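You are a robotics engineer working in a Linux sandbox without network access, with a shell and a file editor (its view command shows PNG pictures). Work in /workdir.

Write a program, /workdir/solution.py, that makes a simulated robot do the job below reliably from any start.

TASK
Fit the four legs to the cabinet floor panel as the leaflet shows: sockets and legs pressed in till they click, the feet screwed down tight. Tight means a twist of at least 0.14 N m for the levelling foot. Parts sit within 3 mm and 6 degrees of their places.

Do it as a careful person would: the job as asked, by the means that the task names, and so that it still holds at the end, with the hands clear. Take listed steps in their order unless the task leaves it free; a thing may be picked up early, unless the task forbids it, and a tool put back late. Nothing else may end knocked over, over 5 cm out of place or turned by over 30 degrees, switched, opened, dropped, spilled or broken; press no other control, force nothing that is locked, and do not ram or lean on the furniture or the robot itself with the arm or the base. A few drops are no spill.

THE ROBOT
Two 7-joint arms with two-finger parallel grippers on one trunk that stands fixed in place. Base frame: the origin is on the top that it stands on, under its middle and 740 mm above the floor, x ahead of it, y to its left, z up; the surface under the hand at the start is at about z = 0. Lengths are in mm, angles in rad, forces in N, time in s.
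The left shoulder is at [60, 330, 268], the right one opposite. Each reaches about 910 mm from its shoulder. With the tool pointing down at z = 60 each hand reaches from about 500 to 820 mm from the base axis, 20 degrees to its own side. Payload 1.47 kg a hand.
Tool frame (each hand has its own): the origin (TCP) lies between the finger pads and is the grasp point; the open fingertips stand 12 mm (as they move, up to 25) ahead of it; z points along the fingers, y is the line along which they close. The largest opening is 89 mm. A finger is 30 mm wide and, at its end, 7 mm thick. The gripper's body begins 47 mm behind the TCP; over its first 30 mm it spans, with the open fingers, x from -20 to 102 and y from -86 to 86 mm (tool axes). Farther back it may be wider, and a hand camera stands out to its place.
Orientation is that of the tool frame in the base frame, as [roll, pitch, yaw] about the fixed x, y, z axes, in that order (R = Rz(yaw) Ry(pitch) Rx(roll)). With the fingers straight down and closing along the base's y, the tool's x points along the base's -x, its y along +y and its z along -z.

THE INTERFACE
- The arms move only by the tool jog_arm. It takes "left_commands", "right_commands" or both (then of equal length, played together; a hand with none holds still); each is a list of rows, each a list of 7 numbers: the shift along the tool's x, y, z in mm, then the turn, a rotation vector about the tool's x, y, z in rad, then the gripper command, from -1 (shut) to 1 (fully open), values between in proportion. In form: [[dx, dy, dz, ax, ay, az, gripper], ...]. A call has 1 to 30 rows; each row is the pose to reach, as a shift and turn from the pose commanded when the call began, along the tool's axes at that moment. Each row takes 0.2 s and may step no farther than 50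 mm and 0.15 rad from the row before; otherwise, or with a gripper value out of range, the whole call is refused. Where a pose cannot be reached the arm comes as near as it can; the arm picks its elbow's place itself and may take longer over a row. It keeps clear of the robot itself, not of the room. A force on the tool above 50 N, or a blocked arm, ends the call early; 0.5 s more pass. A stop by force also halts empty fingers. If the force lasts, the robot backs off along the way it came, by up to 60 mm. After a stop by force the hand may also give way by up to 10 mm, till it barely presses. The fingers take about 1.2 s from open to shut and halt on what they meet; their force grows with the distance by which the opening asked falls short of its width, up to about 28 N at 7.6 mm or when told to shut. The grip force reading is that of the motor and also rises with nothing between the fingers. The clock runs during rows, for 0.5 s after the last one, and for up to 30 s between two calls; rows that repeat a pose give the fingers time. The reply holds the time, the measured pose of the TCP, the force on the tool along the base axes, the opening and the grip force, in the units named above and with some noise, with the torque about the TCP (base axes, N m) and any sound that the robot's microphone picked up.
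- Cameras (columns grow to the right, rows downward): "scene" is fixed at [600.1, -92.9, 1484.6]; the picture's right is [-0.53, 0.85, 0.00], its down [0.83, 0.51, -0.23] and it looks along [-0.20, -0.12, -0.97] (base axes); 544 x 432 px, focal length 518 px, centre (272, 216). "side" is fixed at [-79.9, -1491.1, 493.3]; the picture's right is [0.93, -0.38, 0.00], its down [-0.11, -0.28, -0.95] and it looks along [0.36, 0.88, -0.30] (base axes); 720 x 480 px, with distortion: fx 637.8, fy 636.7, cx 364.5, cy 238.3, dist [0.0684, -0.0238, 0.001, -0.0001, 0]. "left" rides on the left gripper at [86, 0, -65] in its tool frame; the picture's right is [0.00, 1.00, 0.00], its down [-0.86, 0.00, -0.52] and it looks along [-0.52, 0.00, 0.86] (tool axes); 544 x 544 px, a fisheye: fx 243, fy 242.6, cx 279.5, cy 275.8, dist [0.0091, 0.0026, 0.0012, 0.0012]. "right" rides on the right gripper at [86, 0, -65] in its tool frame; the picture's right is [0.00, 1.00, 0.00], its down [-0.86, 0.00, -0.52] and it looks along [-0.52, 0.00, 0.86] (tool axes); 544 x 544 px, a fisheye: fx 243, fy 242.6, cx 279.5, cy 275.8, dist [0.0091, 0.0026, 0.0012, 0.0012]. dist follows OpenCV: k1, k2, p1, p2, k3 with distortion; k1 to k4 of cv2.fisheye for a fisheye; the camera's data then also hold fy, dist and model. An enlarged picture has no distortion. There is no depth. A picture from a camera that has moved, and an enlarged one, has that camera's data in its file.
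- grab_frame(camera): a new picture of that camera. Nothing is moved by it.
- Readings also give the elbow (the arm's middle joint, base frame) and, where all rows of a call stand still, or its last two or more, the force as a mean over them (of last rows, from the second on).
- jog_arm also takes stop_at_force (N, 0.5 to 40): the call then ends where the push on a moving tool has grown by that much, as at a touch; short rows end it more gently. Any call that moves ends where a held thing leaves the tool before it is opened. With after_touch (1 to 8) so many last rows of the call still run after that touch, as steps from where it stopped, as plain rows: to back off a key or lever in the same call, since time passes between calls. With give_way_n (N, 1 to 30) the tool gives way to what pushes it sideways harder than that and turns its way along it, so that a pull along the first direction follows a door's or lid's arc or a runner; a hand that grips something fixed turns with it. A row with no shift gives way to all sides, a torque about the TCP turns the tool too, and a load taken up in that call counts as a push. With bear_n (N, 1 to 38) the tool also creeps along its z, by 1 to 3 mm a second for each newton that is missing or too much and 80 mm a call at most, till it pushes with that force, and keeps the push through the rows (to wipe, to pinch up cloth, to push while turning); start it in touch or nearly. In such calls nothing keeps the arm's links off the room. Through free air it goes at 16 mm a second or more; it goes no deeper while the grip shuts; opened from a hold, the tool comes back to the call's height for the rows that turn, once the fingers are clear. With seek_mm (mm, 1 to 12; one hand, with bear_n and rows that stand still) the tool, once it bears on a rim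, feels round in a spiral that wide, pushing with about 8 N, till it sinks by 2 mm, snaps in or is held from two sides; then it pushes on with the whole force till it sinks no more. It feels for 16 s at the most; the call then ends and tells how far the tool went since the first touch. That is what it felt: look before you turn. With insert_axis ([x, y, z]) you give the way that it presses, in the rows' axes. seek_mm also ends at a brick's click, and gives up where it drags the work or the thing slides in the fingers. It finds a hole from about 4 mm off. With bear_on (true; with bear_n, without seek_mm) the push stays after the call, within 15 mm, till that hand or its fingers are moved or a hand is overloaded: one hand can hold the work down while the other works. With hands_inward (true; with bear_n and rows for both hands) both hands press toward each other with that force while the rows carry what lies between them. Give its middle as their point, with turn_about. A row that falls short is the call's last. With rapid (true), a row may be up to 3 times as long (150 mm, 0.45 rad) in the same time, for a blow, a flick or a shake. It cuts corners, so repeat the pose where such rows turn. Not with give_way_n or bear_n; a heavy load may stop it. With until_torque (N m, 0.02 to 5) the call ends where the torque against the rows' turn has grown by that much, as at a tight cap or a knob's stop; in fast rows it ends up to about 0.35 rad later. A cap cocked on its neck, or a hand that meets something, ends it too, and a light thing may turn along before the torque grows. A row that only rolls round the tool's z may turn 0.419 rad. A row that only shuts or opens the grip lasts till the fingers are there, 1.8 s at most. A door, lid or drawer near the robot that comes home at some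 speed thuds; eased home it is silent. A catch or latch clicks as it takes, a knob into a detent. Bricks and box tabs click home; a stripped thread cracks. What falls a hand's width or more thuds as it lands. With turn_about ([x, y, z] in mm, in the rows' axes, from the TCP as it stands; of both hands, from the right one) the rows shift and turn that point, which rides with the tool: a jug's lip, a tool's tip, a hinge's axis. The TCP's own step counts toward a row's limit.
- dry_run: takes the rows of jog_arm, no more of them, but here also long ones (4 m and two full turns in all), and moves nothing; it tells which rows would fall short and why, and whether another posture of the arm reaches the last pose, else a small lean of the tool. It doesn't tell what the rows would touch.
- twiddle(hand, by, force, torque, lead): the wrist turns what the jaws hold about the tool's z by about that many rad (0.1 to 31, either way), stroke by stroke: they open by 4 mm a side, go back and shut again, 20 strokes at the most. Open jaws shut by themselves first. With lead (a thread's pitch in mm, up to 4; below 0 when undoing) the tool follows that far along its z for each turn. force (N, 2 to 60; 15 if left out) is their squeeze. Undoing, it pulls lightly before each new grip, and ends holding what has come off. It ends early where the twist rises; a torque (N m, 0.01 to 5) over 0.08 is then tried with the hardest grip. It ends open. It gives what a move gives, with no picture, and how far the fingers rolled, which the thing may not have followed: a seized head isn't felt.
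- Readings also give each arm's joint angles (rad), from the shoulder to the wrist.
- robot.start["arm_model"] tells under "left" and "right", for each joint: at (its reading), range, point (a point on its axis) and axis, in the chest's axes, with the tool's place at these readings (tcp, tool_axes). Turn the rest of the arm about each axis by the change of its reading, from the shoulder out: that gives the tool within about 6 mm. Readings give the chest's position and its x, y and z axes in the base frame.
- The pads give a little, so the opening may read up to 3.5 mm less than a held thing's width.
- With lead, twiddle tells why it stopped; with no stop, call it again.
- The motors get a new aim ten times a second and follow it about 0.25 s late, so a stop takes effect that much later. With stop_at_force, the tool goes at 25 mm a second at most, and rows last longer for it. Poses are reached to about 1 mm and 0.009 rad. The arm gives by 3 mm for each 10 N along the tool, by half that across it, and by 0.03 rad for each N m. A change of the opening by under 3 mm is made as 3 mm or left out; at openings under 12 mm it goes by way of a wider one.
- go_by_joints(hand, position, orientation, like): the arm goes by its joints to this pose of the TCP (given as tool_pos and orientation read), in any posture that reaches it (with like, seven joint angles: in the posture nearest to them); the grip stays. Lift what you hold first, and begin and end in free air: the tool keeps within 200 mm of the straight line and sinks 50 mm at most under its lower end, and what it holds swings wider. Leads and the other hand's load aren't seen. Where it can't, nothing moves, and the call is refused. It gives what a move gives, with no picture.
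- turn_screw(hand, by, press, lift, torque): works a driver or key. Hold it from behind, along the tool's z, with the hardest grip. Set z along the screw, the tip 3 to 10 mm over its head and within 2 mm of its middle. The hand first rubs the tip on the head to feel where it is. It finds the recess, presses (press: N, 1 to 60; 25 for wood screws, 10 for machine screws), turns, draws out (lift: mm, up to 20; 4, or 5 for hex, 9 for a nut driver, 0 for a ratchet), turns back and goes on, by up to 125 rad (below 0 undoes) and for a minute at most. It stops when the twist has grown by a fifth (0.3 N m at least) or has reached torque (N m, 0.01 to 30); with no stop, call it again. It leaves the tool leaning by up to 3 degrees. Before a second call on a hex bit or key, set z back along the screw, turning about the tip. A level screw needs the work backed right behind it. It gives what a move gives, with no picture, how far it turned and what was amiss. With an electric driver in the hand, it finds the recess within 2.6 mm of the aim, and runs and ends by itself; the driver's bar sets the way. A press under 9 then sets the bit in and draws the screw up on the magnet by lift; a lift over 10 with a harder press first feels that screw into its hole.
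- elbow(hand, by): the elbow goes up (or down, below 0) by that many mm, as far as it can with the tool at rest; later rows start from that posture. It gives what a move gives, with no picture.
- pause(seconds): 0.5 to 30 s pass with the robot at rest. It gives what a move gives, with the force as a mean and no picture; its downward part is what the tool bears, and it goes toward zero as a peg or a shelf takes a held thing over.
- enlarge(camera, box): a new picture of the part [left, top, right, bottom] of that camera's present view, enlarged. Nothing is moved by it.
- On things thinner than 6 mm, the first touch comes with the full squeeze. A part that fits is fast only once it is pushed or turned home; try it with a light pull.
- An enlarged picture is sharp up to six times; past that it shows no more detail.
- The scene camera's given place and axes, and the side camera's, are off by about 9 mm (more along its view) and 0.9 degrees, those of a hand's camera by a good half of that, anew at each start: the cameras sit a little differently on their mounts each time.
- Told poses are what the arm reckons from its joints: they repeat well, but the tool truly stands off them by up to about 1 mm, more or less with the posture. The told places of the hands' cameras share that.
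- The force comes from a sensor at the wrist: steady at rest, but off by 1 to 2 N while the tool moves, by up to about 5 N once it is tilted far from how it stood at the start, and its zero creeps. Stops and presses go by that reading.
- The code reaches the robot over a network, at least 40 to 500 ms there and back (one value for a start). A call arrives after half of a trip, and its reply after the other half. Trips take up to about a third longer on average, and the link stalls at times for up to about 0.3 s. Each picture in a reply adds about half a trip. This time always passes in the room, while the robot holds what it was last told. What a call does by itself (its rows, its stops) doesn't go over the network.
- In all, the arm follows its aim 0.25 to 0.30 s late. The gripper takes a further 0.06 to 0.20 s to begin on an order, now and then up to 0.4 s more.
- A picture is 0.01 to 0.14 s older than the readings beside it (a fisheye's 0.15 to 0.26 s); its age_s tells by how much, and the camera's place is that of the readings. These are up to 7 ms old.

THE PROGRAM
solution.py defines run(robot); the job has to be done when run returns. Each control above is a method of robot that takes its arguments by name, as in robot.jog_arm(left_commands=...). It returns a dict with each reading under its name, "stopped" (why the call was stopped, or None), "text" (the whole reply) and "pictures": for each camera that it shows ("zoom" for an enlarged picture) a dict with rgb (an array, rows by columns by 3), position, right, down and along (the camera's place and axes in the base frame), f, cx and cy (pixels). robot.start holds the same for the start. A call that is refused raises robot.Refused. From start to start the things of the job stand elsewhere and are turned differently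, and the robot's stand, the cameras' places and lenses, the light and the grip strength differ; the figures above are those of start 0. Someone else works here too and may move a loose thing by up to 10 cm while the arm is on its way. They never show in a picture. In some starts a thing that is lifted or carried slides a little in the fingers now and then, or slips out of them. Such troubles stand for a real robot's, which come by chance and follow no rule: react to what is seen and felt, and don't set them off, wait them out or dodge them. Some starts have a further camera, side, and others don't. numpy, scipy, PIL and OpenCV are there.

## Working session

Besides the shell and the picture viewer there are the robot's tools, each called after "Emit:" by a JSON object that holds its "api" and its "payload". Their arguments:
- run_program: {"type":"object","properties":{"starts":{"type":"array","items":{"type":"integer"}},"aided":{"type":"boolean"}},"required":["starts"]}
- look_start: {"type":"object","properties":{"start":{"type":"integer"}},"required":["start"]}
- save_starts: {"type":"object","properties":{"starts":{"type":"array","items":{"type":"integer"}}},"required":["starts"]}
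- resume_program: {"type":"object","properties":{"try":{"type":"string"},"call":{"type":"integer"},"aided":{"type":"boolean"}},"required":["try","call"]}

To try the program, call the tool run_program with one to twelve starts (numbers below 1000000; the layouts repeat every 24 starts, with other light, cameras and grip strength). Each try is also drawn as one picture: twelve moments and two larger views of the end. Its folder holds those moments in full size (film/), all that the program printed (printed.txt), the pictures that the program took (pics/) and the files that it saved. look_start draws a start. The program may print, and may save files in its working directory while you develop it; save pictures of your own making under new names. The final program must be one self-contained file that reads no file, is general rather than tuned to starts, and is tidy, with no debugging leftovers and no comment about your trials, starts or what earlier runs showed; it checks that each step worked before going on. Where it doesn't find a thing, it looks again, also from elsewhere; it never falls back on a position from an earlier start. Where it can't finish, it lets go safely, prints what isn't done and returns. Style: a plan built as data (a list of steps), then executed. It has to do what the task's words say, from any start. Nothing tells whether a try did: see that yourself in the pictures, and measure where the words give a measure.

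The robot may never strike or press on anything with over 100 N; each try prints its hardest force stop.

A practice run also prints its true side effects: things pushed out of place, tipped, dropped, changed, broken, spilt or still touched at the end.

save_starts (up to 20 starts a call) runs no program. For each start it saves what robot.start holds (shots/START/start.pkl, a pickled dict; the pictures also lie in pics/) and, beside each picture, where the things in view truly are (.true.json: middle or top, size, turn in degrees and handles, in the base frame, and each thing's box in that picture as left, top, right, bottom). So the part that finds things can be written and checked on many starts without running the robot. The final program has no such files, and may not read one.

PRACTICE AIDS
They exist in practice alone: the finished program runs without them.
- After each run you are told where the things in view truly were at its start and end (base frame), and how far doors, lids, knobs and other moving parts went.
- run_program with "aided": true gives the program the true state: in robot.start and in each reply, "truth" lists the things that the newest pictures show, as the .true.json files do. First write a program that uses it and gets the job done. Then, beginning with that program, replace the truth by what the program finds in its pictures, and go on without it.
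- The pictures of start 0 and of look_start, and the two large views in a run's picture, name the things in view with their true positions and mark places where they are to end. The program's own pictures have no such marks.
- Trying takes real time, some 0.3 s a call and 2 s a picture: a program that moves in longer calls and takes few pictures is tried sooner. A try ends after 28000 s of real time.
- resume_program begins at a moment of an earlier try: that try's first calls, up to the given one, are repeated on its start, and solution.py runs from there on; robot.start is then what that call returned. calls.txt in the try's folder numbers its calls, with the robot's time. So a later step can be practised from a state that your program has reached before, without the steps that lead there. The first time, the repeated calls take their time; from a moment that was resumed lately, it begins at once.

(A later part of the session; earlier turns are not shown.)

Emit:
{"api": "run_program", "payload": {"starts": [22,15,1,2,4,5,6,7], "aided": true}}

```text
start 22: the program ran to its end; ended at 95 s after 56 calls; force stops 0; side effects: none; picture: runs/020_start22/film.png
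truly, at the start (base frame, mm): cabinet floor panel middle [439.0, 123.0, 9.0], turned 88.0 degrees; corner socket middle [865.0, 13.0, 22.0], turned -37.0 degrees; threaded leg middle [624.0, -133.0, 16.0], turned -126.0 degrees; levelling foot middle [663.0, 39.0, 20.0], turned 32.0 degrees; corner socket middle [-118.0, 13.0, 22.0], turned 178.0 degrees; threaded leg middle [172.0, 279.0, 16.0], turned -176.0 degrees; levelling foot middle [232.0, -109.0, 20.0], turned -14.0 degrees; corner socket middle [645.0, 172.0, 22.0], turned 147.0 degrees; threaded leg middle [884.0, -90.0, 16.0], turned 93.0 degrees; levelling foot middle [738.0, -202.0, 20.0], turned -133.0 degrees; corner socket middle [71.0, 145.0, 22.0], turned 78.0 degrees; threaded leg middle [163.0, -171.0, 16.0], turned -90.0 degrees; levelling foot middle [130.0, -16.0, 20.0], turned -3.0 degrees; leaflet middle [414.0, -334.0, 133.0], turned 177.0 degrees; carpenter pencil middle [899.0, -387.0, 4.0], turned 166.0 degrees
truly, at the end (base frame, mm): cabinet floor panel middle [439.0, 123.0, 9.0], turned 88.0 degrees; corner socket middle [865.0, 13.0, 22.0], turned -37.0 degrees; threaded leg middle [624.0, -133.0, 16.0], turned -126.0 degrees; levelling foot middle [663.0, 39.0, 20.0], turned 32.0 degrees; corner socket middle [-118.0, 13.0, 22.0], turned 178.0 degrees; threaded leg middle [172.0, 279.0, 16.0], turned -176.0 degrees; levelling foot middle [232.0, -109.0, 20.0], turned -14.0 degrees; corner socket middle [645.0, 172.0, 22.0], turned 147.0 degrees; threaded leg middle [884.0, -90.0, 16.0], turned 93.0 degrees; levelling foot middle [738.0, -202.0, 20.0], turned -133.0 degrees; corner socket middle [71.0, 145.0, 22.0], turned 78.0 degrees; threaded leg middle [163.0, -171.0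, 16.0], turned -90.0 degrees; levelling foot middle [130.0, -16.0, 20.0], turned -3.0 degrees; tape measure middle [-113.0, -391.0, 17.0], turned -155.0 degrees
.3s) f0(737,-202)r347e1.2 f0(661,36)r475e3.3 s0(860,11)r521e5.1 l0(624,-132,-126)r347e1.1 | loose ffffllllssss doubts 2
    notice (1.5s) s0(644,171)r459e1.1 f0(737,-204)r657e2.1 f0(662,38)r498e1.2 f0(231,-107)r612e2.0 s0(863,12)r654e1.9 l0(171,281,-177)r541e2.0 l0(623,-134,-126)r549e1.3 | loose ffffllllssss doubts 2
  #50 t86 go_ r [ 223.9 -199.7  167.7] tilt41 w88.8 F[-2.4, 0.3, -0.1]  q[-0.31 -0.49  1.12  2.48  0.1   1.55 -0.84] dq0.02 dp1.6
  #51 t88 go_ r [ 278.8 -214.2  239.1] tilt80 w88.8 F[-4.3, 1.5, -2.0]  q[-0.21 -0.14  1.47  2.47 -0.7   1.84 -0.38] dq0.02 dp1.2
  #52 t89 go_ r [ 248.1 -211.4  222.6] tilt99 w88.8 F[-3.0, 1.5, -1.5]  q[-0.02  0.21  1.85  2.91 -1.02  2.06  0.33] dq0.03 dp1.3
  #53 t91 go_ r [  -4.7 -153.7  167.5] tilt79 w88.8 F[-0.2, 0.8, 0.4]  q[ 0.98  0.22  2.06  2.81 -0.8   1.83 -0.19] dq0.01 dp0.9
  #54 t93 go_ r [-207.1  -36.6  169.4] tilt40 w88.8 F[0.4, 0.5, -0.4]  q[ 1.6   0.2   1.09  2.15 -0.73  1.44 -0.64] dq0.01 dp1.1
  #56 pic 14 right
    refine_panel (0.0s) (432.6,126.1,87.4) moved 9.7 sup 0.65 hits 96
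    notice (0.6s) s0(-120,14)r266e2.4 l0(160,-155,-93)r631e15.9 l0(166,279,-174)r729e5.6 f0(228,-106)r1143e5.0 l0(98,175,35)r677e40.3!! | loose ffffllllssss doubts 3
    visit (17.1s) [-112.   18.   24.] True
find the parts: the right arm finds no clear way
find the parts: the right arm finds no clear way
find the parts: the right arm finds no clear way
find the parts: the right arm finds no clear way
find the parts: the right arm finds no clear way
find the parts: the right arm finds no clear way
find the parts: the right arm finds no clear way
find the parts: the right arm finds no clear way
find the parts: the right arm finds no clear way
find the parts: the right arm finds no clear way
== put down the load (call 56, real 113s)
== let go (call 56, real 113s)
let go: the right arm finds no clear way
let go: the right arm finds no clear way
let go: the right arm finds no clear way
let go: the right arm finds no clear way
let go: the right arm finds no clear way
let go: the right arm finds no clear way
let go: the right arm finds no clear way
let go: the right arm finds no clear way
let go: the right arm finds no clear way
let go: the right arm finds no clear way
Not done: find the parts; press in socket 1; press in socket 2; press in socket 3; press in socket 4; press in leg 1; press in leg 2; press in leg 3; press in leg 4; screw down foot 1; screw down foot 2; screw down foot 3; screw down foot 4; take the hands away

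start 15: the program ran to its end; ended at 1304 s after 467 calls; force stops 0; side effects: none; picture: runs/020_start15/film.png
truly, at the start (base frame, mm): cabinet floor panel middle [371.0, -337.0, 9.0], turned 38.0 degrees; corner socket middle [209.0, -113.0, 22.0], turned -137.0 degrees; threaded leg middle [289.0, -34.0, 16.0], turned -95.0 degrees; levelling foot middle [60.0, 87.0, 20.0], turned 140.0 degrees; corner socket middle [599.0, -535.0, 22.0], turned -9.0 degrees; threaded leg middle [763.0, -515.0, 16.0], turned -42.0 degrees; levelling foot middle [672.0, -604.0, 20.0], turned 65.0 degrees; corner socket middle [7.0, -208.0, 22.0], turned -4.0 degrees; threaded leg middle [173.0, 181.0, 16.0], turned 1.0 degrees; levelling foot middle [163.0, 3.0, 20.0], turned -51.0 degrees; corner socket middle [642.0, -441.0, 22.0], turned -75.0 degrees; threaded leg middle [486.0, -549.0, 16.0], turned -49.0 degrees; levelling foot middle [906.0, -319.0, 20.0], turned -142.0 degrees; leaflet middle [539.0, 20.0, 133.0], turned -48.0 degrees
truly, at the end (base frame, mm): cabinet floor panel middle [371.0, -337.0, 9.0], turned 38.0 degrees; corner socket middle [456.0, -162.0, 28.0], turned -118.0 degrees; threaded leg middle [456.0, -162.0, 76.0], turned -149.0 degrees; levelling foot middle [181.0, -379.0, 121.0], turned -11.0 degrees; corner socket middle [286.0, -512.0, 28.0], turned -38.0 degrees; threaded leg middle [561.0, -296.0, 76.0], turned -82.0 degrees; levelling foot middle [286.0, -512.0, 121.0], turned 56.0 degrees; corner socket middle [181.0, -379.0, 28.0], turned -22.0 degrees; threaded leg middle [181.0, -379.0, 76.0], turned -2.0 degrees; levelling foot middle [456.0, -162.0, 121.0], turned -62.0 degrees; corner socket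 middle [561.0, -296.0, 28.0], turned -54.0 degrees; threaded leg middle [286.0, -512.0, 76.0], turned -43.0 degrees; levelling foot middle [561.0, -296.0, 121.0], turned -59.0 degrees; carpenter pencil middle [345.0, 414.0, 4.0], turned -59.0 degrees; leaflet middle [539.0, 20.0, 133.0], turned -48.0 degrees
2 ] fingers rolled=2.007 strokes=2
  #448 t1216 jog r [ 560.6 -295.8  146.3] tilt2 w70.0 F[0.3, 0.3, 0.0] 
  #449 t1224 twi r [ 561.7 -295.1  145.8] tilt2 w70.4 F[0.5, 0.4, -0.2] {'by': 2.0, 'torque': 0.25} q[ 0.12  0.19 -0.04  2.05 -0.03  0.88 -0.19] fingers rolled=2.007 strokes=2
  #450 t1226 jog r [ 561.7 -294.8  145.5] tilt2 w70.4 F[0.3, 0.5, 0.0] 
  #451 t1235 twi r [ 561.4 -295.1  146.1] tilt2 w70.4 F[0.7, 0.3, -0.3] {'by': 2.0, 'torque': 0.25} q[ 0.1   0.19 -0.03  2.06 -0.03  0.88 -0.2 ] fingers rolled=2.007 strokes=2
  #452 t1237 jog r [ 560.8 -295.5  145.8] tilt2 w70.4 F[0.7, 0.1, -0.4] 
  #453 t1246 twi r [ 561.  -295.5  145.3] tilt2 w70.8 F[0.5, 0.2, -0.3] {'by': 2.0, 'torque': 0.25} q[ 0.1   0.19 -0.01  2.06 -0.04  0.88 -0.19] fingers rolled=2.007 strokes=2
  #454 t1248 jog r [ 561.5 -295.3  145. ] tilt2 w70.8 F[0.5, 0.2, -0.2] 
  #455 t1256 twi r [ 560.7 -295.4  145.3] tilt2 w70.8 F[0.3, 0.6, -0.1] {'by': 2.0, 'torque': 0.25} q[ 0.08  0.18 -0.    2.06 -0.04  0.87 -0.2 ] fingers rolled=2.007 strokes=2
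  #456 t1258 jog r [ 560.9 -295.1  145.9] tilt2 w70.8 F[0.8, 0.0, -0.3] 
  #457 t1267 twi r [ 561.9 -295.7  145.1] tilt2 w70.4 F[0.6, 0.3, -0.1] {'by': 2.0, 'torque': 0.25} q[ 0.07  0.19  0.01  2.05 -0.04  0.88 -0.21] fingers rolled=2.007 strokes=2
  #458 t1269 jog r [ 561.4 -295.7  144.9] tilt2 w70.4 F[0.2, 0.6, -0.3] 
  #459 t1277 twi r [ 560.4 -295.   144.2] tilt2 w70.4 F[0.5, 0.3, 0.2] {'by': 2.0, 'torque': 0.25} q[ 0.07  0.19  0.02  2.06 -0.04  0.88 -0.2 ] fingers rolled=2.007 strokes=2
  #460 t1280 jog r [ 560.8 -295.7  144.7] tilt2 w70.4 F[0.4, 0.3, 0.0] 
  #461 t1295 twi r [ 560.7 -295.   144.4] tilt2 w70.4 F[0.6, 0.4, -0.6] {'by': 2.0, 'torque': 0.25} q[-0.08  0.19  0.17  2.06 -0.08  0.88 -1.84] fingers rolled=0.524 strokes=2 STOP the twist at the wrist rose to the torque asked for
  #462 t1296 jog r [ 560.2 -295.2  239.2] tilt2 w70.0 F[0.5, 0.5, -0.9] 
  #463 t1298 jog r [ 560.7 -295.4  239.6] tilt2 w88.8 F[0.4, 0.1, -0.5] 
  #465 pic 58 right
    refine_panel (0.1s) (370.7,-337.2,38.3) moved 0.9 sup 0.81 hits 495
    seat_error (0.0s) -0.6 sup 0.63
    notice (0.1s)  | loose  doubts 4
Done: screw down foot 4
== take the hands away (call 465, real 1008s)
  #466 t1302 go_ r [ 315.4 -605.5  303. ] tilt3 w88.8 F[0.7, 0.0, -0.4]  q[-0.91 -0.36  0.1   2.18 -0.02  1.31 -0.94] dq0.02 dp1.5
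  #467 t1304 go_ r [  27.3 -578.   312.3] tilt0 w88.8 F[0.7, 0.1, -0.4]  q[-1.65 -0.8  -0.04  2.45 -0.02  1.49  0.03] dq0.05 dp1.1
Done: take the hands away

start 1: the program ran to its end; ended at 995 s after 436 calls; force stops 0; side effects: none; picture: runs/020_start1/film.png
truly, at the start (base frame, mm): cabinet floor panel middle [316.0, 300.0, 9.0], turned -93.0 degrees; corner socket middle [-25.0, 624.0, 22.0], turned -47.0 degrees; threaded leg middle [288.0, 661.0, 16.0], turned -65.0 degrees; levelling foot middle [80.0, 552.0, 20.0], turned 171.0 degrees; corner socket middle [37.0, 131.0, 22.0], turned -98.0 degrees; threaded leg middle [434.0, -14.0, 16.0], turned -119.0 degrees; levelling foot middle [558.0, -80.0, 20.0], turned 38.0 degrees; corner socket middle [471.0, 602.0, 22.0], turned 103.0 degrees; threaded leg middle [186.0, 605.0, 16.0], turned -106.0 degrees; levelling foot middle [273.0, 781.0, 20.0], turned -71.0 degrees; corner socket middle [122.0, -78.0, 22.0], turned 88.0 degrees; threaded leg middle [311.0, -115.0, 16.0], turned 2.0 degrees; levelling foot middle [256.0, -37.0, 20.0], turned 38.0 degrees; leaflet middle [618.0, 207.0, 133.0], turned -87.0 degrees; tape measure middle [691.0, -212.0, 17.0], turned -65.0 degrees
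truly, at the end (base frame, mm): cabinet floor panel middle [315.0, 300.0, 9.0], turned -93.0 degrees; corner socket middle [238.0, 479.0, 28.0], turned -176.0 degrees; threaded leg middle [408.0, 471.0, 76.0], turned 77.0 degrees; levelling foot middle [238.0, 479.0, 121.0], turned 149.0 degrees; corner socket middle [222.0, 129.0, 28.0], turned -14.0 degrees; threaded leg middle [392.0, 121.0, 76.0], turned -60.0 degrees; levelling foot middle [392.0, 121.0, 121.0], turned 9.0 degrees; corner socket middle [408.0, 471.0, 28.0], turned 82.0 degrees; threaded leg middle [238.0, 479.0, 76.0], turned 30.0 degrees; levelling foot middle [408.0, 471.0, 121.0], turned -107.0 degrees; corner socket middle [392.0, 121.0, 28.0], turned 125.0 degrees; threaded leg middle [222.0, 129.0, 76.0], turned -55.0 degrees; levelling foot middle [222.0, 129.0, 121.0], turned 76.0 degrees
 'torque': 0.25} q[-0.21 -0.19 -0.17  2.48 -0.04  0.87 -0.89] fingers rolled=2.007 strokes=2
  #417 t910 jog l [408.9 471.6 145.8] tilt1 w69.9 F[-0.3, -0.2, 0.5] 
  #418 t918 twi l [408.8 471.7 145. ] tilt1 w69.9 F[-0.1, -0.3, 0.5] {'by': 2.0, 'torque': 0.25} q[-0.2  -0.18 -0.19  2.48 -0.04  0.87 -0.91] fingers rolled=2.007 strokes=2
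  #419 t920 jog l [408.6 471.3 144.8] tilt1 w69.9 F[0.0, -0.1, 0.4] 
  #420 t928 twi l [409.  471.5 144.2] tilt1 w69.9 F[-0.1, -0.3, 0.3] {'by': 2.0, 'torque': 0.25} q[-0.19 -0.18 -0.2   2.48 -0.05  0.86 -0.89] fingers rolled=2.007 strokes=2
  #421 t931 jog l [409.3 471.2 144.2] tilt1 w70.4 F[-0.1, -0.4, 0.2] 
  #422 t939 twi l [408.4 471.1 143.7] tilt1 w70.4 F[-0.2, -0.1, 0.5] {'by': 2.0, 'torque': 0.25} q[-0.18 -0.18 -0.21  2.48 -0.05  0.86 -0.9 ] fingers rolled=2.007 strokes=2
  #423 t941 jog l [408.4 471.2 143.6] tilt1 w70.4 F[0.0, -0.4, 0.5] 
  #424 t949 twi l [409.  470.7 142.7] tilt1 w70.4 F[-0.2, -0.4, 0.4] {'by': 2.0, 'torque': 0.25} q[-0.17 -0.18 -0.22  2.48 -0.04  0.86 -0.91] fingers rolled=2.007 strokes=2
  #425 t951 jog l [408.8 471.1 142.7] tilt1 w70.4 F[-0.2, -0.4, 0.5] 
  #426 t960 twi l [409.  471.6 141.6] tilt1 w70.8 F[-0.3, -0.3, 0.4] {'by': 2.0, 'torque': 0.25} q[-0.16 -0.18 -0.22  2.48 -0.05  0.85 -0.89] fingers rolled=2.007 strokes=2
  #427 t962 jog l [408.9 471.1 141.6] tilt1 w70.8 F[-0.4, -0.4, 0.3] 
  #428 t970 twi l [408.  470.9 141. ] tilt1 w70.8 F[-0.2, -0.2, 0.2] {'by': 2.0, 'torque': 0.25} q[-0.15 -0.18 -0.23  2.49 -0.05  0.85 -0.91] fingers rolled=2.007 strokes=2
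  #429 t972 jog l [408.1 470.8 140.9] tilt1 w70.8 F[-0.1, -0.4, 0.5] 
  #430 t987 twi l [408.  470.6 141.1] tilt1 w70.8 F[-0.1, 0.1, 0.5] {'by': 2.0, 'torque': 0.25} q[-0.29 -0.18 -0.08  2.49 -0.03  0.85  0.72] fingers rolled=0.524 strokes=2 STOP the twist at the wrist rose to the torque asked for
  #431 t988 jog l [408.  470.9 236.6] tilt1 w70.8 F[0.2, 0.0, 0.9] 
  #432 t989 jog l [407.8 470.9 235.7] tilt1 w88.8 F[-0.3, -0.2, 0.4] 
  #434 pic 57 left
    refine_panel (0.1s) (315.1,300.9,87.2) moved 0.6 sup 0.86 hits 523
    seat_error (0.0s) -0.7 sup 0.63
    notice (0.1s)  | loose  doubts 1
Done: screw down foot 4
== take the hands away (call 434, real 799s)
  #435 t993 go_ l [206.3 609.5 281.6] tilt0 w88.8 F[-0.5, -0.3, 0.4]  q[-1.04 -0.56 -0.04  2.39 -0.02  1.32  0.36] dq0.01 dp2.9
  #436 t995 go_ l [  4.9 572.9 311.1] tilt0 w88.8 F[-0.1, -0.1, 0.4]  q[-1.75 -0.81 -0.04  2.45 -0.02  1.49  0.04] dq0.05 dp3.0
Done: take the hands away

start 2: the program ran to its end; ended at 1018 s after 402 calls; force stops 1, the hardest at 51 N; side effects: none; picture: runs/020_start2/film.png
truly, at the start (base frame, mm): cabinet floor panel middle [290.0, 300.0, 9.0], turned -90.0 degrees; corner socket middle [36.0, 541.0, 22.0], turned -2.0 degrees; threaded leg middle [436.0, 711.0, 16.0], turned -65.0 degrees; levelling foot middle [131.0, 792.0, 20.0], turned -129.0 degrees; corner socket middle [37.0, 188.0, 22.0], turned 67.0 degrees; threaded leg middle [221.0, -38.0, 16.0], turned 167.0 degrees; levelling foot middle [293.0, -179.0, 20.0], turned 42.0 degrees; corner socket middle [226.0, 724.0, 22.0], turned 79.0 degrees; threaded leg middle [433.0, 554.0, 16.0], turned -68.0 degrees; levelling foot middle [7.0, 637.0, 20.0], turned 153.0 degrees; corner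 socket middle [475.0, -166.0, 22.0], turned 130.0 degrees; threaded leg middle [260.0, 23.0, 16.0], turned -1.0 degrees; levelling foot middle [440.0, -37.0, 20.0], turned -144.0 degrees; leaflet middle [644.0, 351.0, 133.0], turned -96.0 degrees
truly, at the end (base frame, mm): cabinet floor panel middle [290.0, 300.0, 9.0], turned -90.0 degrees; corner socket middle [205.0, 474.0, 28.0], turned -20.0 degrees; threaded leg middle [205.0, 474.0, 76.0], turned 39.0 degrees; levelling foot middle [375.0, 475.0, 121.0], turned 171.0 degrees; corner socket middle [205.0, 124.0, 28.0], turned -145.0 degrees; threaded leg middle [205.0, 124.0, 76.0], turned -34.0 degrees; levelling foot middle [205.0, 124.0, 121.0], turned 42.0 degrees; corner socket middle [375.0, 475.0, 28.0], turned 30.0 degrees; threaded leg middle [375.0, 475.0, 76.0], turned 99.0 degrees; levelling foot middle [205.0, 474.0, 121.0], turned 121.0 degrees; corner socket middle [375.0, 125.0, 28.0], turned 156.0 degrees; threaded leg middle [375.0, 125.0, 76.0], turned -37.0 degrees; levelling foot middle [375.0, 125.0, 121.0], turned -145.0 degrees
: 2.0, 'torque': 0.25} q[-0.2  -0.28 -0.23  2.56 -0.07  0.89 -0.9 ] fingers rolled=2.007 strokes=2
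  #383 t930 jog l [378.  475.  145.8] tilt2 w69.9 F[0.4, 0.3, -0.1] 
  #384 t939 twi l [377.7 474.8 145. ] tilt2 w69.9 F[0.3, -0.1, -0.3] {'by': 2.0, 'torque': 0.25} q[-0.19 -0.27 -0.24  2.56 -0.08  0.88 -0.9 ] fingers rolled=2.007 strokes=2
  #385 t941 jog l [377.4 475.  145. ] tilt2 w69.9 F[0.4, 0.1, 0.0] 
  #386 t950 twi l [376.6 474.5 144.1] tilt2 w69.9 F[0.3, -0.1, -0.2] {'by': 2.0, 'torque': 0.25} q[-0.18 -0.28 -0.25  2.57 -0.09  0.87 -0.9 ] fingers rolled=2.007 strokes=2
  #387 t952 jog l [377.  474.3 144. ] tilt2 w69.9 F[0.2, -0.1, -0.2] 
  #388 t960 twi l [376.8 475.  143.5] tilt2 w69.9 F[0.2, 0.2, -0.2] {'by': 2.0, 'torque': 0.25} q[-0.17 -0.28 -0.26  2.57 -0.09  0.87 -0.9 ] fingers rolled=2.007 strokes=2
  #389 t962 jog l [376.7 474.9 143.6] tilt2 w69.9 F[0.4, 0.1, 0.0] 
  #390 t971 twi l [376.9 474.9 142.3] tilt2 w69.9 F[0.2, 0.1, -0.2] {'by': 2.0, 'torque': 0.25} q[-0.16 -0.28 -0.27  2.57 -0.09  0.87 -0.9 ] fingers rolled=2.007 strokes=2
  #391 t973 jog l [376.8 474.4 142.4] tilt2 w69.9 F[0.3, 0.4, -0.2] 
  #392 t982 twi l [376.6 475.3 141.3] tilt2 w70.5 F[0.5, 0.2, -0.2] {'by': 2.0, 'torque': 0.25} q[-0.15 -0.27 -0.28  2.57 -0.09  0.87 -0.9 ] fingers rolled=2.007 strokes=2
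  #393 t984 jog l [376.5 474.8 141.6] tilt2 w70.5 F[0.4, 0.1, -0.2] 
  #394 t992 twi l [376.8 474.4 140.3] tilt2 w70.5 F[0.4, 0.2, -0.3] {'by': 2.0, 'torque': 0.25} q[-0.15 -0.27 -0.28  2.57 -0.09  0.87 -0.89] fingers rolled=2.007 strokes=2
  #395 t994 jog l [376.6 474.7 141.3] tilt2 w70.5 F[0.1, 0.5, -0.1] 
  #396 t1009 twi l [376.9 474.7 141.2] tilt2 w70.5 F[0.3, -0.2, -0.3] {'by': 2.0, 'torque': 0.25} q[-0.35 -0.26 -0.07  2.57 -0.04  0.88  0.74] fingers rolled=0.524 strokes=2 STOP the twist at the wrist rose to the torque asked for
  #397 t1010 jog l [376.3 474.6 236.5] tilt2 w70.5 F[0.5, 0.4, -0.4] 
  #398 t1012 jog l [376.4 474.7 236.2] tilt2 w88.7 F[0.3, 0.1, -0.2] 
  #400 pic 53 left
    refine_panel (0.1s) (292.7,299.3,90.3) moved 0.7 sup 0.86 hits 563
    seat_error (0.0s) -0.4 sup 0.68
    notice (0.1s)  | loose  doubts 9
Done: screw down foot 4
== take the hands away (call 400, real 784s)
  #401 t1016 go_ l [179.8 607.  279.5] tilt1 w88.7 F[0.3, 0.3, -0.3]  q[-1.1  -0.59 -0.05  2.42 -0.03  1.34  0.38] dq0.03 dp1.6
  #402 t1018 go_ l [-19.9 566.4 312.1] tilt0 w88.7 F[0.5, 0.1, -0.3]  q[-1.84 -0.8  -0.04  2.45 -0.03  1.49  0.03] dq0.06 dp1.6
Done: take the hands away

start 4: the program ran to its end; ended at 1079 s after 404 calls; force stops 0; side effects: none; picture: runs/020_start4/film.png
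truly, at the start (base frame, mm): cabinet floor panel middle [353.0, 154.0, 9.0], turned -92.0 degrees; corner socket middle [547.0, 438.0, 22.0], turned -36.0 degrees; threaded leg middle [138.0, 152.0, 16.0], turned -70.0 degrees; levelling foot middle [276.0, 513.0, 20.0], turned -47.0 degrees; corner socket middle [98.0, -216.0, 22.0], turned 57.0 degrees; threaded leg middle [561.0, -164.0, 16.0], turned -158.0 degrees; levelling foot middle [382.0, -145.0, 20.0], turned -107.0 degrees; corner socket middle [392.0, 477.0, 22.0], turned -99.0 degrees; threaded leg middle [449.0, 569.0, 16.0], turned 4.0 degrees; levelling foot middle [169.0, 577.0, 20.0], turned -19.0 degrees; corner socket middle [319.0, -263.0, 22.0], turned 110.0 degrees; threaded leg middle [212.0, -302.0, 16.0], turned -20.0 degrees; levelling foot middle [228.0, -122.0, 20.0], turned -86.0 degrees; leaflet middle [672.0, 158.0, 133.0], turned -93.0 degrees
truly, at the end (base frame, mm): cabinet floor panel middle [353.0, 155.0, 9.0], turned -92.0 degrees; corner socket middle [443.0, 327.0, 28.0], turned -40.0 degrees; threaded leg middle [263.0, -17.0, 76.0], turned -83.0 degrees; levelling foot middle [443.0, 327.0, 121.0], turned -97.0 degrees; corner socket middle [263.0, -17.0, 28.0], turned 40.0 degrees; threaded leg middle [432.0, -23.0, 76.0], turned -100.0 degrees; levelling foot middle [432.0, -23.0, 121.0], turned -98.0 degrees; corner socket middle [273.0, 333.0, 28.0], turned -132.0 degrees; threaded leg middle [443.0, 327.0, 76.0], turned -55.0 degrees; levelling foot middle [273.0, 333.0, 121.0], turned -96.0 degrees; corner socket middle [432.0, -23.0, 28.0], turned 122.0 degrees; threaded leg middle [273.0, 333.0, 76.0], turned -36.0 degrees; levelling foot middle [263.0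, -17.0, 121.0], turned -47.0 degrees
 w70.4 F[-0.5, 1.1, -0.8] 
  #385 t987 twi l [443.4 329.2 146.7] tilt1 w70.8 F[-0.6, 0.9, -0.2] {'by': 2.0, 'torque': 0.25} q[-0.02 -0.18  0.01  2.48  0.04  0.83  0.2 ] fingers rolled=2.007 strokes=2
  #386 t990 jog l [443.5 328.7 146.5] tilt2 w70.8 F[-0.6, 1.1, -0.3] 
  #387 t998 twi l [443.3 329.  145.9] tilt1 w70.4 F[-0.7, 0.7, -0.3] {'by': 2.0, 'torque': 0.25} q[-0.02 -0.17  0.01  2.48  0.04  0.84  0.2 ] fingers rolled=2.007 strokes=2
  #388 t1000 jog l [443.4 329.  146. ] tilt1 w70.4 F[-1.0, 0.6, -0.1] 
  #389 t1009 twi l [443.4 328.6 145.2] tilt1 w70.4 F[-0.7, 0.7, -0.5] {'by': 2.0, 'torque': 0.25} q[-0.01 -0.17  0.01  2.48  0.04  0.83  0.21] fingers rolled=2.007 strokes=2
  #390 t1012 jog l [443.6 329.  144.9] tilt1 w70.4 F[-0.7, 0.9, -0.4] 
  #391 t1020 twi l [443.8 328.3 144.2] tilt1 w70.4 F[-0.6, 0.8, -0.4] {'by': 2.0, 'torque': 0.25} q[-0.01 -0.17  0.01  2.48  0.03  0.83  0.2 ] fingers rolled=2.007 strokes=2
  #392 t1022 jog l [443.3 328.9 144.4] tilt1 w70.4 F[-1.0, 0.9, -0.6] 
  #393 t1031 twi l [443.8 328.7 144. ] tilt1 w70.0 F[-0.7, 1.0, -0.4] {'by': 2.0, 'torque': 0.25} q[-0.01 -0.17  0.01  2.48  0.04  0.83  0.2 ] fingers rolled=2.007 strokes=2
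  #394 t1034 jog l [443.4 328.6 144.1] tilt1 w70.0 F[-0.5, 0.8, -0.8] 
  #395 t1042 twi l [443.6 328.4 143.3] tilt1 w70.0 F[-0.5, 0.9, -0.4] {'by': 2.0, 'torque': 0.25} q[-0.01 -0.16  0.01  2.48  0.03  0.83  0.2 ] fingers rolled=2.007 strokes=2
  #396 t1044 jog l [443.9 328.7 143.1] tilt1 w70.0 F[-0.4, 0.5, -0.6] 
  #397 t1053 twi l [443.4 328.1 142.3] tilt2 w70.0 F[-0.6, 0.7, -0.3] {'by': 2.0, 'torque': 0.25} q[-0.01 -0.17  0.    2.48  0.04  0.82  0.19] fingers rolled=2.007 strokes=2
  #398 t1055 jog l [443.1 328.7 143.1] tilt1 w70.0 F[-0.6, 0.6, -0.5] 
  #399 t1070 twi l [443.2 328.9 142.7] tilt2 w69.6 F[-0.8, 0.6, -0.5] {'by': 2.0, 'torque': 0.25} q[-0.14 -0.15  0.14  2.47  0.06  0.85  1.81] fingers rolled=0.524 strokes=2 STOP the twist at the wrist rose to the torque asked for
  #400 t1072 jog l [442.9 329.  237.6] tilt2 w69.6 F[-0.7, 0.5, -1.0] 
  #401 t1073 jog l [443.4 328.9 237.9] tilt2 w88.8 F[-0.7, 0.8, -0.6] 
  #403 pic 54 left
    refine_panel (0.1s) (352.1,155.8,88.1) moved 0.4 sup 0.83 hits 486
    seat_error (0.0s) -1.0 sup 0.60
    notice (0.1s)  | loose l doubts 7
Done: screw down foot 4
== take the hands away (call 403, real 830s)
  #404 t1079 go_ l [173.4 554.  312.6] tilt0 w88.8 F[-0.4, 0.8, -0.6]  q[-1.07 -0.8  -0.02  2.45 -0.01  1.49  0.02] dq0.03 dp1.1
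Done: take the hands away

start 5: the program ran to its end; ended at 1036 s after 466 calls; force stops 0; side effects: none; picture: runs/020_start5/film.png
truly, at the start (base frame, mm): cabinet floor panel middle [366.0, 92.0, 9.0], turned -88.0 degrees; corner socket middle [275.0, 408.0, 22.0], turned 37.0 degrees; threaded leg middle [399.0, 421.0, 16.0], turned -117.0 degrees; levelling foot middle [495.0, 568.0, 20.0], turned 155.0 degrees; corner socket middle [196.0, -350.0, 22.0], turned -59.0 degrees; threaded leg middle [285.0, -224.0, 16.0], turned -17.0 degrees; levelling foot middle [368.0, -385.0, 20.0], turned -179.0 degrees; corner socket middle [79.0, 120.0, 22.0], turned 131.0 degrees; threaded leg middle [309.0, 585.0, 16.0], turned -149.0 degrees; levelling foot middle [528.0, 391.0, 20.0], turned 38.0 degrees; corner socket middle [68.0, -118.0, 22.0], turned 178.0 degrees; threaded leg middle [393.0, -260.0, 16.0], turned 148.0 degrees; levelling foot middle [536.0, -328.0, 20.0], turned 5.0 degrees; leaflet middle [627.0, -8.0, 133.0], turned -88.0 degrees
truly, at the end (base frame, mm): cabinet floor panel middle [367.0, 93.0, 9.0], turned -88.0 degrees; corner socket middle [276.0, 265.0, 28.0], turned 20.0 degrees; threaded leg middle [446.0, 271.0, 76.0], turned -80.0 degrees; levelling foot middle [276.0, 265.0, 121.0], turned 108.0 degrees; corner socket middle [458.0, -79.0, 28.0], turned -4.0 degrees; threaded leg middle [288.0, -85.0, 76.0], turned 42.0 degrees; levelling foot middle [288.0, -85.0, 121.0], turned -117.0 degrees; corner socket middle [446.0, 271.0, 28.0], turned -10.0 degrees; threaded leg middle [276.0, 265.0, 76.0], turned 9.0 degrees; levelling foot middle [446.0, 271.0, 121.0], turned 5.0 degrees;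 corner socket middle [288.0, -85.0, 28.0], turned 119.0 degrees; threaded leg middle [458.0, -79.0, 76.0], turned -142.0 degrees; levelling foot middle [458.0, -79.0, 121.0], turned 63.0 degrees
271.4 146.8] tilt2 w69.9 F[-0.3, 0.7, -0.2] 
  #447 t952 twi l [446.9 270.9 145.9] tilt2 w69.9 F[-0.4, 0.9, 0.2] {'by': 2.0, 'torque': 0.25} q[ 0.15 -0.13 -0.    2.43  0.    0.87 -1.09] fingers rolled=2.007 strokes=2
  #448 t954 jog l [447.4 270.4 146. ] tilt2 w69.9 F[-0.7, 0.4, -0.5] 
  #449 t963 twi l [447.7 272.1 145. ] tilt2 w70.3 F[-0.3, 0.7, 0.0] {'by': 2.0, 'torque': 0.25} q[ 0.15 -0.13 -0.01  2.43  0.    0.87 -1.11] fingers rolled=2.007 strokes=2
  #450 t965 jog l [447.2 272.1 144.7] tilt2 w70.3 F[-0.9, 1.1, -0.2] 
  #451 t973 twi l [447.9 271.1 144.2] tilt1 w70.3 F[-0.4, 1.0, 0.1] {'by': 2.0, 'torque': 0.25} q[ 0.15 -0.13  0.    2.43 -0.01  0.86 -1.09] fingers rolled=2.007 strokes=2
  #452 t975 jog l [447.9 270.7 144. ] tilt2 w70.3 F[-0.7, 1.1, -0.2] 
  #453 t983 twi l [446.7 271.3 142.9] tilt1 w70.3 F[-0.8, 1.1, 0.1] {'by': 2.0, 'torque': 0.25} q[ 0.15 -0.13 -0.    2.44 -0.    0.85 -1.1 ] fingers rolled=2.007 strokes=2
  #454 t985 jog l [447.1 271.4 142.9] tilt2 w70.7 F[-0.6, 0.7, -0.5] 
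  #455 t994 twi l [447.7 271.9 142.2] tilt1 w70.3 F[-0.6, 1.2, 0.3] {'by': 2.0, 'torque': 0.25} q[ 0.15 -0.12  0.    2.44 -0.01  0.85 -1.09] fingers rolled=2.007 strokes=2
  #456 t996 jog l [447.8 271.9 142.1] tilt2 w70.3 F[-0.6, 1.1, -0.3] 
  #457 t1004 twi l [448.2 271.2 141.4] tilt2 w70.3 F[-0.8, 0.9, -0.1] {'by': 2.0, 'torque': 0.25} q[ 0.15 -0.12  0.    2.43 -0.01  0.86 -1.11] fingers rolled=2.007 strokes=2
  #458 t1006 jog l [448.2 271.3 141.4] tilt2 w70.3 F[-0.6, 0.8, 0.1] 
  #459 t1014 twi l [446.8 271.  140.6] tilt2 w70.3 F[-0.6, 1.2, 0.0] {'by': 2.0, 'torque': 0.25} q[ 0.15 -0.12  0.    2.44  0.    0.85 -1.1 ] fingers rolled=2.007 strokes=2
  #460 t1016 jog l [447.  270.7 140.2] tilt2 w70.3 F[-0.6, 1.2, -0.2] 
  #461 t1030 twi l [446.8 271.5 140.3] tilt2 w70.3 F[-0.9, 0.9, 0.1] {'by': 2.0, 'torque': 0.25} q[ 0.05 -0.12  0.11  2.43 -0.    0.86  0.52] fingers rolled=0.628 strokes=2 STOP the twist at the wrist rose to the torque asked for
  #462 t1031 jog l [446.9 271.4 236.1] tilt2 w70.3 F[-0.7, 1.1, 0.0] 
  #463 t1033 jog l [447.1 271.9 235. ] tilt2 w88.8 F[-0.7, 1.1, -0.6] 
  #465 pic 60 left
    refine_panel (0.0s) (368.8,93.2,92.2) moved 0.5 sup 0.86 hits 551
    seat_error (0.0s) -0.9 sup 0.72
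    notice (0.1s)  | loose  doubts 7
Done: screw down foot 4
== take the hands away (call 465, real 833s)
  #466 t1036 go_ l [235.5 510.  312.8] tilt0 w88.8 F[-0.5, 1.0, -0.4]  q[-0.8  -0.8   0.    2.45 -0.    1.49 -0.  ] dq0.00 dp1.2
Done: take the hands away

start 6: the program ran to its end; ended at 1055 s after 429 calls; force stops 0; side effects: none; picture: runs/020_start6/film.png
truly, at the start (base frame, mm): cabinet floor panel middle [283.0, 304.0, 9.0], turned -90.0 degrees; corner socket middle [96.0, 516.0, 22.0], turned 79.0 degrees; threaded leg middle [170.0, 682.0, 16.0], turned 53.0 degrees; levelling foot middle [311.0, 590.0, 20.0], turned 98.0 degrees; corner socket middle [456.0, -54.0, 22.0], turned 156.0 degrees; threaded leg middle [269.0, -150.0, 16.0], turned -165.0 degrees; levelling foot middle [142.0, 4.0, 20.0], turned -1.0 degrees; corner socket middle [408.0, 626.0, 22.0], turned -153.0 degrees; threaded leg middle [6.0, 727.0, 16.0], turned 176.0 degrees; levelling foot middle [-1.0, 557.0, 20.0], turned -143.0 degrees; corner socket middle [130.0, -132.0, 22.0], turned -6.0 degrees; threaded leg middle [471.0, 116.0, 16.0], turned -107.0 degrees; levelling foot middle [290.0, 9.0, 20.0], turned -45.0 degrees; leaflet middle [620.0, 271.0, 133.0], turned -89.0 degrees; tape measure middle [691.0, -212.0, 17.0], turned -65.0 degrees
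truly, at the end (base frame, mm): cabinet floor panel middle [283.0, 304.0, 9.0], turned -90.0 degrees; corner socket middle [197.0, 479.0, 28.0], turned 31.0 degrees; threaded leg middle [369.0, 129.0, 76.0], turned -74.0 degrees; levelling foot middle [367.0, 479.0, 121.0], turned 21.0 degrees; corner socket middle [199.0, 129.0, 28.0], turned 154.0 degrees; threaded leg middle [367.0, 479.0, 76.0], turned 54.0 degrees; levelling foot middle [199.0, 129.0, 121.0], turned -78.0 degrees; corner socket middle [367.0, 479.0, 28.0], turned -178.0 degrees; threaded leg middle [197.0, 479.0, 76.0], turned 40.0 degrees; levelling foot middle [197.0, 479.0, 121.0], turned 171.0 degrees; corner socket middle [369.0, 129.0, 28.0], turned -42.0 degrees; threaded leg middle [199.0, 129.0, 76.0], turned -82.0 degrees; levelling foot middle [369.0, 129.0, 121.0], turned -56.0 degrees
q[-0.16 -0.33 -0.29  2.61 -0.12  0.86 -1.2 ] fingers rolled=2.007 strokes=2
  #410 t966 jog l [367.2 479.  145.6] tilt0 w70.3 F[-0.1, -0.1, -0.1] 
  #411 t975 twi l [367.5 479.3 145.1] tilt0 w70.3 F[-0.4, -0.3, 0.1] {'by': 2.0, 'torque': 0.25} q[-0.15 -0.33 -0.3   2.61 -0.13  0.85 -1.19] fingers rolled=2.007 strokes=2
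  #412 t977 jog l [366.6 478.6 145. ] tilt0 w70.3 F[-0.1, -0.8, -0.1] 
  #413 t985 twi l [366.7 479.5 144.8] tilt0 w70.8 F[-0.1, -0.2, -0.1] {'by': 2.0, 'torque': 0.25} q[-0.14 -0.34 -0.32  2.62 -0.14  0.85 -1.19] fingers rolled=2.007 strokes=2
  #414 t987 jog l [366.8 479.6 144.6] tilt0 w70.8 F[-0.3, 0.0, 0.2] 
  #415 t996 twi l [366.9 478.2 143.4] tilt0 w70.3 F[0.1, -0.3, -0.2] {'by': 2.0, 'torque': 0.25} q[-0.13 -0.33 -0.33  2.62 -0.14  0.85 -1.2 ] fingers rolled=2.007 strokes=2
  #416 t998 jog l [366.7 478.4 143.2] tilt0 w70.8 F[0.1, -0.4, -0.1] 
  #417 t1007 twi l [367.  479.4 142.3] tilt0 w70.3 F[-0.3, -0.5, 0.2] {'by': 2.0, 'torque': 0.25} q[-0.12 -0.33 -0.34  2.62 -0.14  0.84 -1.2 ] fingers rolled=2.007 strokes=2
  #418 t1009 jog l [366.6 479.3 141.9] tilt0 w70.3 F[-0.2, -0.3, 0.1] 
  #419 t1017 twi l [367.  478.4 141.4] tilt0 w70.3 F[0.1, -0.1, -0.1] {'by': 2.0, 'torque': 0.25} q[-0.12 -0.33 -0.34  2.62 -0.15  0.84 -1.19] fingers rolled=2.007 strokes=2
  #420 t1019 jog l [367.  479.  141.7] tilt0 w70.3 F[-0.4, -0.1, 0.1] 
  #421 t1028 twi l [367.5 479.2 141.1] tilt0 w70.3 F[-0.5, 0.1, -0.4] {'by': 2.0, 'torque': 0.25} q[-0.11 -0.33 -0.34  2.62 -0.15  0.84 -1.2 ] fingers rolled=2.007 strokes=2
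  #422 t1030 jog l [367.  478.9 140.5] tilt0 w70.3 F[-0.4, -0.5, -0.2] 
  #423 t1046 twi l [367.1 479.2 140.6] tilt0 w69.9 F[-0.1, -0.2, 0.1] {'by': 2.0, 'torque': 0.25} q[-0.2  -0.32 -0.26  2.62 -0.11  0.83 -0.61] fingers rolled=1.082 strokes=3 STOP the twist at the wrist rose to the torque asked for
  #424 t1048 jog l [366.  478.9 236.1] tilt0 w69.9 F[0.1, 0.0, 0.1] 
  #425 t1049 jog l [366.3 478.7 236.2] tilt0 w88.8 F[0.1, -0.1, -0.2] 
  #427 pic 56 left
    refine_panel (0.1s) (282.3,303.3,90.2) moved 0.3 sup 0.85 hits 502
    seat_error (0.0s) -0.5 sup 0.70
    notice (0.1s)  | loose  doubts 6
Done: screw down foot 4
== take the hands away (call 427, real 837s)
  #428 t1053 go_ l [159.1 610.3 278.4] tilt1 w88.8 F[-0.5, 0.0, 0.1]  q[-1.09 -0.64 -0.12  2.45 -0.06  1.32 -0.3 ] dq0.01 dp1.9
  #429 t1055 go_ l [-44.2 555.8 312.7] tilt0 w88.8 F[-0.5, -0.3, -0.2]  q[-1.94 -0.81 -0.04  2.45 -0.03  1.49  0.04] dq0.06 dp1.9
Done: take the hands away

start 7: the program ran to its end; ended at 974 s after 426 calls; force stops 0; side effects: none; picture: runs/020_start7/film.png
truly, at the start (base frame, mm): cabinet floor panel middle [343.0, 268.0, 9.0], turned -91.0 degrees; corner socket middle [78.0, 465.0, 22.0], turned -70.0 degrees; threaded leg middle [216.0, 757.0, 16.0], turned -37.0 degrees; levelling foot middle [377.0, 576.0, 20.0], turned -86.0 degrees; corner socket middle [126.0, 175.0, 22.0], turned -159.0 degrees; threaded leg middle [606.0, 17.0, 16.0], turned -20.0 degrees; levelling foot middle [300.0, -43.0, 20.0], turned -94.0 degrees; corner socket middle [236.0, 608.0, 22.0], turned -52.0 degrees; threaded leg middle [562.0, 616.0, 16.0], turned 12.0 degrees; levelling foot middle [375.0, 727.0, 20.0], turned 144.0 degrees; corner socket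 middle [304.0, -122.0, 22.0], turned 90.0 degrees; threaded leg middle [462.0, -83.0, 16.0], turned -176.0 degrees; levelling foot middle [129.0, -87.0, 20.0], turned 64.0 degrees; leaflet middle [643.0, 351.0, 133.0], turned -91.0 degrees
truly, at the end (base frame, mm): cabinet floor panel middle [342.0, 268.0, 9.0], turned -91.0 degrees; corner socket middle [261.0, 445.0, 28.0], turned -133.0 degrees; threaded leg middle [261.0, 445.0, 76.0], turned 23.0 degrees; levelling foot middle [431.0, 441.0, 121.0], turned -102.0 degrees; corner socket middle [253.0, 95.0, 28.0], turned -51.0 degrees; threaded leg middle [423.0, 91.0, 76.0], turned -52.0 degrees; levelling foot middle [423.0, 91.0, 121.0], turned -81.0 degrees; corner socket middle [431.0, 441.0, 28.0], turned -100.0 degrees; threaded leg middle [431.0, 441.0, 76.0], turned 65.0 degrees; levelling foot middle [261.0, 445.0, 121.0], turned 126.0 degrees; corner socket middle [423.0, 91.0, 28.0], turned 113.0 degrees; threaded leg middle [253.0, 95.0, 76.0], turned -71.0 degrees; levelling foot middle [253.0, 95.0, 121.0], turned 73.0 degrees
] {'by': 2.0, 'torque': 0.25} q[-0.25 -0.14 -0.04  2.44 -0.    0.87 -1.1 ] fingers rolled=2.007 strokes=2
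  #407 t892 jog l [431.8 442.  145.3] tilt1 w70.4 F[0.2, -0.6, 1.2] 
  #408 t900 twi l [431.  442.8 144.6] tilt1 w70.4 F[0.1, -0.2, 1.1] {'by': 2.0, 'torque': 0.25} q[-0.22 -0.14 -0.07  2.44 -0.01  0.86 -1.1 ] fingers rolled=2.007 strokes=2
  #409 t902 jog l [431.2 442.3 144.9] tilt1 w70.4 F[0.1, -0.2, 1.0] 
  #410 t910 twi l [431.1 442.6 143.9] tilt2 w70.8 F[0.0, -0.2, 1.0] {'by': 2.0, 'torque': 0.25} q[-0.19 -0.14 -0.1   2.44 -0.02  0.86 -1.09] fingers rolled=2.007 strokes=2
  #411 t912 jog l [431.  442.7 143.6] tilt1 w70.8 F[0.1, -0.5, 1.1] 
  #412 t920 twi l [430.7 442.5 143. ] tilt2 w70.4 F[0.2, -0.3, 1.1] {'by': 2.0, 'torque': 0.25} q[-0.17 -0.14 -0.12  2.44 -0.02  0.86 -1.1 ] fingers rolled=2.007 strokes=2
  #413 t922 jog l [430.8 442.4 142.8] tilt1 w70.8 F[0.1, -0.4, 1.1] 
  #414 t930 twi l [430.6 443.  142. ] tilt2 w70.4 F[0.2, -0.3, 1.1] {'by': 2.0, 'torque': 0.25} q[-0.16 -0.14 -0.13  2.45 -0.02  0.86 -1.1 ] fingers rolled=2.007 strokes=2
  #415 t932 jog l [430.7 442.7 141.8] tilt1 w70.4 F[0.1, -0.2, 1.0] 
  #416 t941 twi l [430.5 442.7 141.4] tilt2 w70.4 F[0.1, -0.2, 1.0] {'by': 2.0, 'torque': 0.25} q[-0.15 -0.14 -0.15  2.45 -0.02  0.85 -1.1 ] fingers rolled=2.007 strokes=2
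  #417 t943 jog l [431.  442.1 141.4] tilt1 w70.4 F[0.2, -0.2, 0.9] 
  #418 t950 twi l [430.8 443.  140.6] tilt2 w70.0 F[0.2, -0.2, 0.9] {'by': 2.0, 'torque': 0.25} q[-0.14 -0.13 -0.16  2.45 -0.02  0.85 -1.1 ] fingers rolled=2.007 strokes=2
  #419 t952 jog l [431.1 442.6 140.5] tilt1 w70.0 F[0.2, -0.2, 0.9] 
  #420 t966 twi l [431.3 442.6 140.2] tilt2 w69.6 F[0.2, -0.3, 0.9] {'by': 2.0, 'torque': 0.25} q[-0.24 -0.13 -0.04  2.44 -0.03  0.86  0.65] fingers rolled=0.559 strokes=2 STOP the twist at the wrist rose to the torque asked for
  #421 t968 jog l [431.  443.  234.8] tilt2 w69.6 F[0.0, -0.4, 0.6] 
  #422 t969 jog l [431.4 443.1 235.2] tilt2 w88.8 F[0.2, -0.2, 1.0] 
  #424 pic 55 left
    refine_panel (0.1s) (343.2,268.7,89.0) moved 0.5 sup 0.84 hits 428
    seat_error (0.0s) -1.0 sup 0.66
    notice (0.1s)  | loose  doubts 8
Done: screw down foot 4
== take the hands away (call 424, real 779s)
  #425 t972 go_ l [247.1 591.9 283.6] tilt1 w88.8 F[0.0, -0.4, 0.8]  q[-0.9  -0.53 -0.04  2.37 -0.03  1.32  0.33] dq0.02 dp1.3
  #426 t974 go_ l [ 52.4 580.7 312.3] tilt0 w88.8 F[0.1, -0.2, 0.8]  q[-1.59 -0.8  -0.01  2.45 -0.01  1.49  0.  ] dq0.01 dp1.1
Done: take the hands away
```

```bash
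cd /workdir; python3 dg.py 020; ls runs/020_start22 runs/020_start22/*/ | head -40
```

```text
## 020_start1 done 17/17 #436 visits 1 stops 0 softbear 1 seat 0.2/0.93 0.2/0.95 0.5/0.95 0.5/0.94 0.6/0.57 0.3/0.68 0.6/0.57 0.4/0.56 -0.6/0.66 -1.2/0.60 -1.1/0.68 -0.7/0.63
    #141 press in socket 4: the fingers did not close on the socket
      #170 go_by_joints REFUSED go_by_joints was refused: it found no way there; nothing moved {'hand': 'left', 'position': [191.72509
      #171 go_by_joints REFUSED go_by_joints was refused: it found no way there; nothing moved {'hand': 'left', 'position': [216.39411
      #237 t374 jog l [293.7 645.8 111.3] tilt45 w0.0 F[0.1, 0.3, -0.4]  STOP stopped in row 5 (left hand): the held thing left the tool
    #239 press in leg 4: a leg has slipped out of the left hand
## 020_start15 done 17/17 #467 visits 1 stops 2 softbear 0 seat 0.4/0.92 0.2/0.81 0.5/0.94 0.4/0.94 0.7/0.35 0.5/0.49 0.7/0.45 0.7/0.45 -1.2/0.72 -0.9/0.64 -0.8/0.66 -0.6/0.63
    #240 press in leg 4: the leg has to be taken in another way
      #316 go_by_joints REFUSED go_by_joints was refused: it found no way there; nothing moved {'hand': 'right', 'position': [427.4317
    #425 screw down foot 4: the foot has to be taken in another way
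## 020_start2 done 17/17 #402 visits 0 stops 0 softbear 3 seat 0.2/0.86 0.3/0.94 0.2/0.94 0.6/0.94 0.7/0.65 0.7/0.55 0.8/0.58 0.3/0.57 0.1/0.65 -0.2/0.58 -0.3/0.66 -0.4/0.68
      #146 t258 jog l [376.7 475.8  47.5] tilt0 w40.9 F[0.3, 0.0, 1.0] {'bear_n': 38.0} heard=snap STOP stopped in row 4 (left hand): the force on the tool passed its limit at 51 N (the readings are from after the stop)
      #256 t457 jog l [206.5 473.3 147.9] tilt1 w56.3 F[-0.2, -0.3, 0.5] {'bear_n': 10, 'seek_mm': 5} he first touch=[-1.8, 0.4, -16.0] STOP stopped in row 3 (left hand): it 
## 020_start22 done 3/17 #56 visits 1 stops 0 softbear 0 seat 
    #56 find the parts: the right arm finds no clear way
    #56 let go: the right arm finds no clear way
    #56 Not done: find the parts; press in socket 1; press in socket 2; press in socket 3; press in socket 4; press in leg 1; press in leg 2; press in leg 3; 
## 020_start4 done 17/17 #404 visits 0 stops 1 softbear 0 seat 0.6/0.92 0.1/0.80 1.0/0.94 0.7/0.92 0.5/0.53 0.8/0.60 1.0/0.54 0.6/0.58 -0.4/0.70 -0.7/0.62 -0.7/0.60 -1.0/0.60
    #86 press in socket 2: the socket has to be taken in another way
## 020_start5 done 17/17 #466 visits 4 stops 1 softbear 2 seat 0.6/0.95 0.2/0.92 0.5/0.91 0.1/0.86 0.2/0.49 0.4/0.50 0.1/0.55 0.6/0.60 -0.5/0.70 -1.1/0.65 -1.5/0.65 -0.9/0.72
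      #67 t95 jog r [ 86.  117.7 147.5] tilt15 w26.6 F[-0.2, 0.4, -0.3]  STOP stopped in row 6 (right hand): the held thing left the tool
    #69 press in socket 1: a socket has slipped out of the right hand
      #143 t230 go_ l [ 313.2 -263.1  131.4] tilt14 w7.8 F[2.9, 1.0, -0.7]  dq1.26 dp233.1 heard=thud STOP stopped (left hand): the held thing left the tool
    #145 press in socket 3: a socket has slipped out of the left hand
      #210 go_by_joints REFUSED go_by_joints was refused: it found no way there; nothing moved {'hand': 'left', 'position': [389.27496
      #211 go_by_joints REFUSED go_by_joints was refused: it found no way there; nothing moved {'hand': 'left', 'position': [386.41517
    #218    refine_hold (0.0s) end [-43.92   0.    -6.15] d [-1.03  0.14  7.54] tilt 4.9 sup 0.46 hits 30
## 020_start6 done 17/17 #429 visits 0 stops 0 softbear 1 seat 0.2/0.82 0.3/0.93 0.5/0.90 0.7/0.89 0.8/0.63 0.7/0.62 0.8/0.57 0.7/0.45 -0.2/0.71 -0.8/0.67 -0.7/0.71 -0.5/0.70
    #187 press in leg 2: the panel is not where it was
    #245 press in leg 4: the leg has to be taken in another way
## 020_start7 done 17/17 #426 visits 0 stops 1 softbear 3 seat 0.2/0.93 0.2/0.93 0.4/0.95 0.4/0.95 0.4/0.63 0.2/0.51 0.1/0.44 -0.1/0.52 -0.7/0.70 -0.7/0.65 -1.1/0.69 -1.0/0.66
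      #102 t156 jog r [256.7 100.4  48.8] tilt13 w41.6 F[-0.7, -2.1, 2.4] {'bear_n': 38.0, 'seek_mm': 5} he first touch=[-0.5, -1.3, -15.1] heard=snap STOP stopped in row 3 (
    #243 press in leg 4: the leg has to be taken in another way
runs/020_start22:
calls.txt
film
film.png
pics
printed.txt
rec.pkl
solution.py

runs/020_start22/film/:
00_0s.png
01_6s.png
02_19s.png
03_20s.png
04_33s.png
05_41s.png
06_51s.png
07_58s.png
08_69s.png
09_74s.png
10_91s.png
11_95s.png

runs/020_start22/pics/:
000_left.json
000_left.png
000_right.json
000_right.png
000_scene.json
000_scene.png
000_side.json
000_side.png
004_left.json
004_left.png
008_left.json
008_left.png
011_left.json
011_left.png
015_left.json
015_left.png
```

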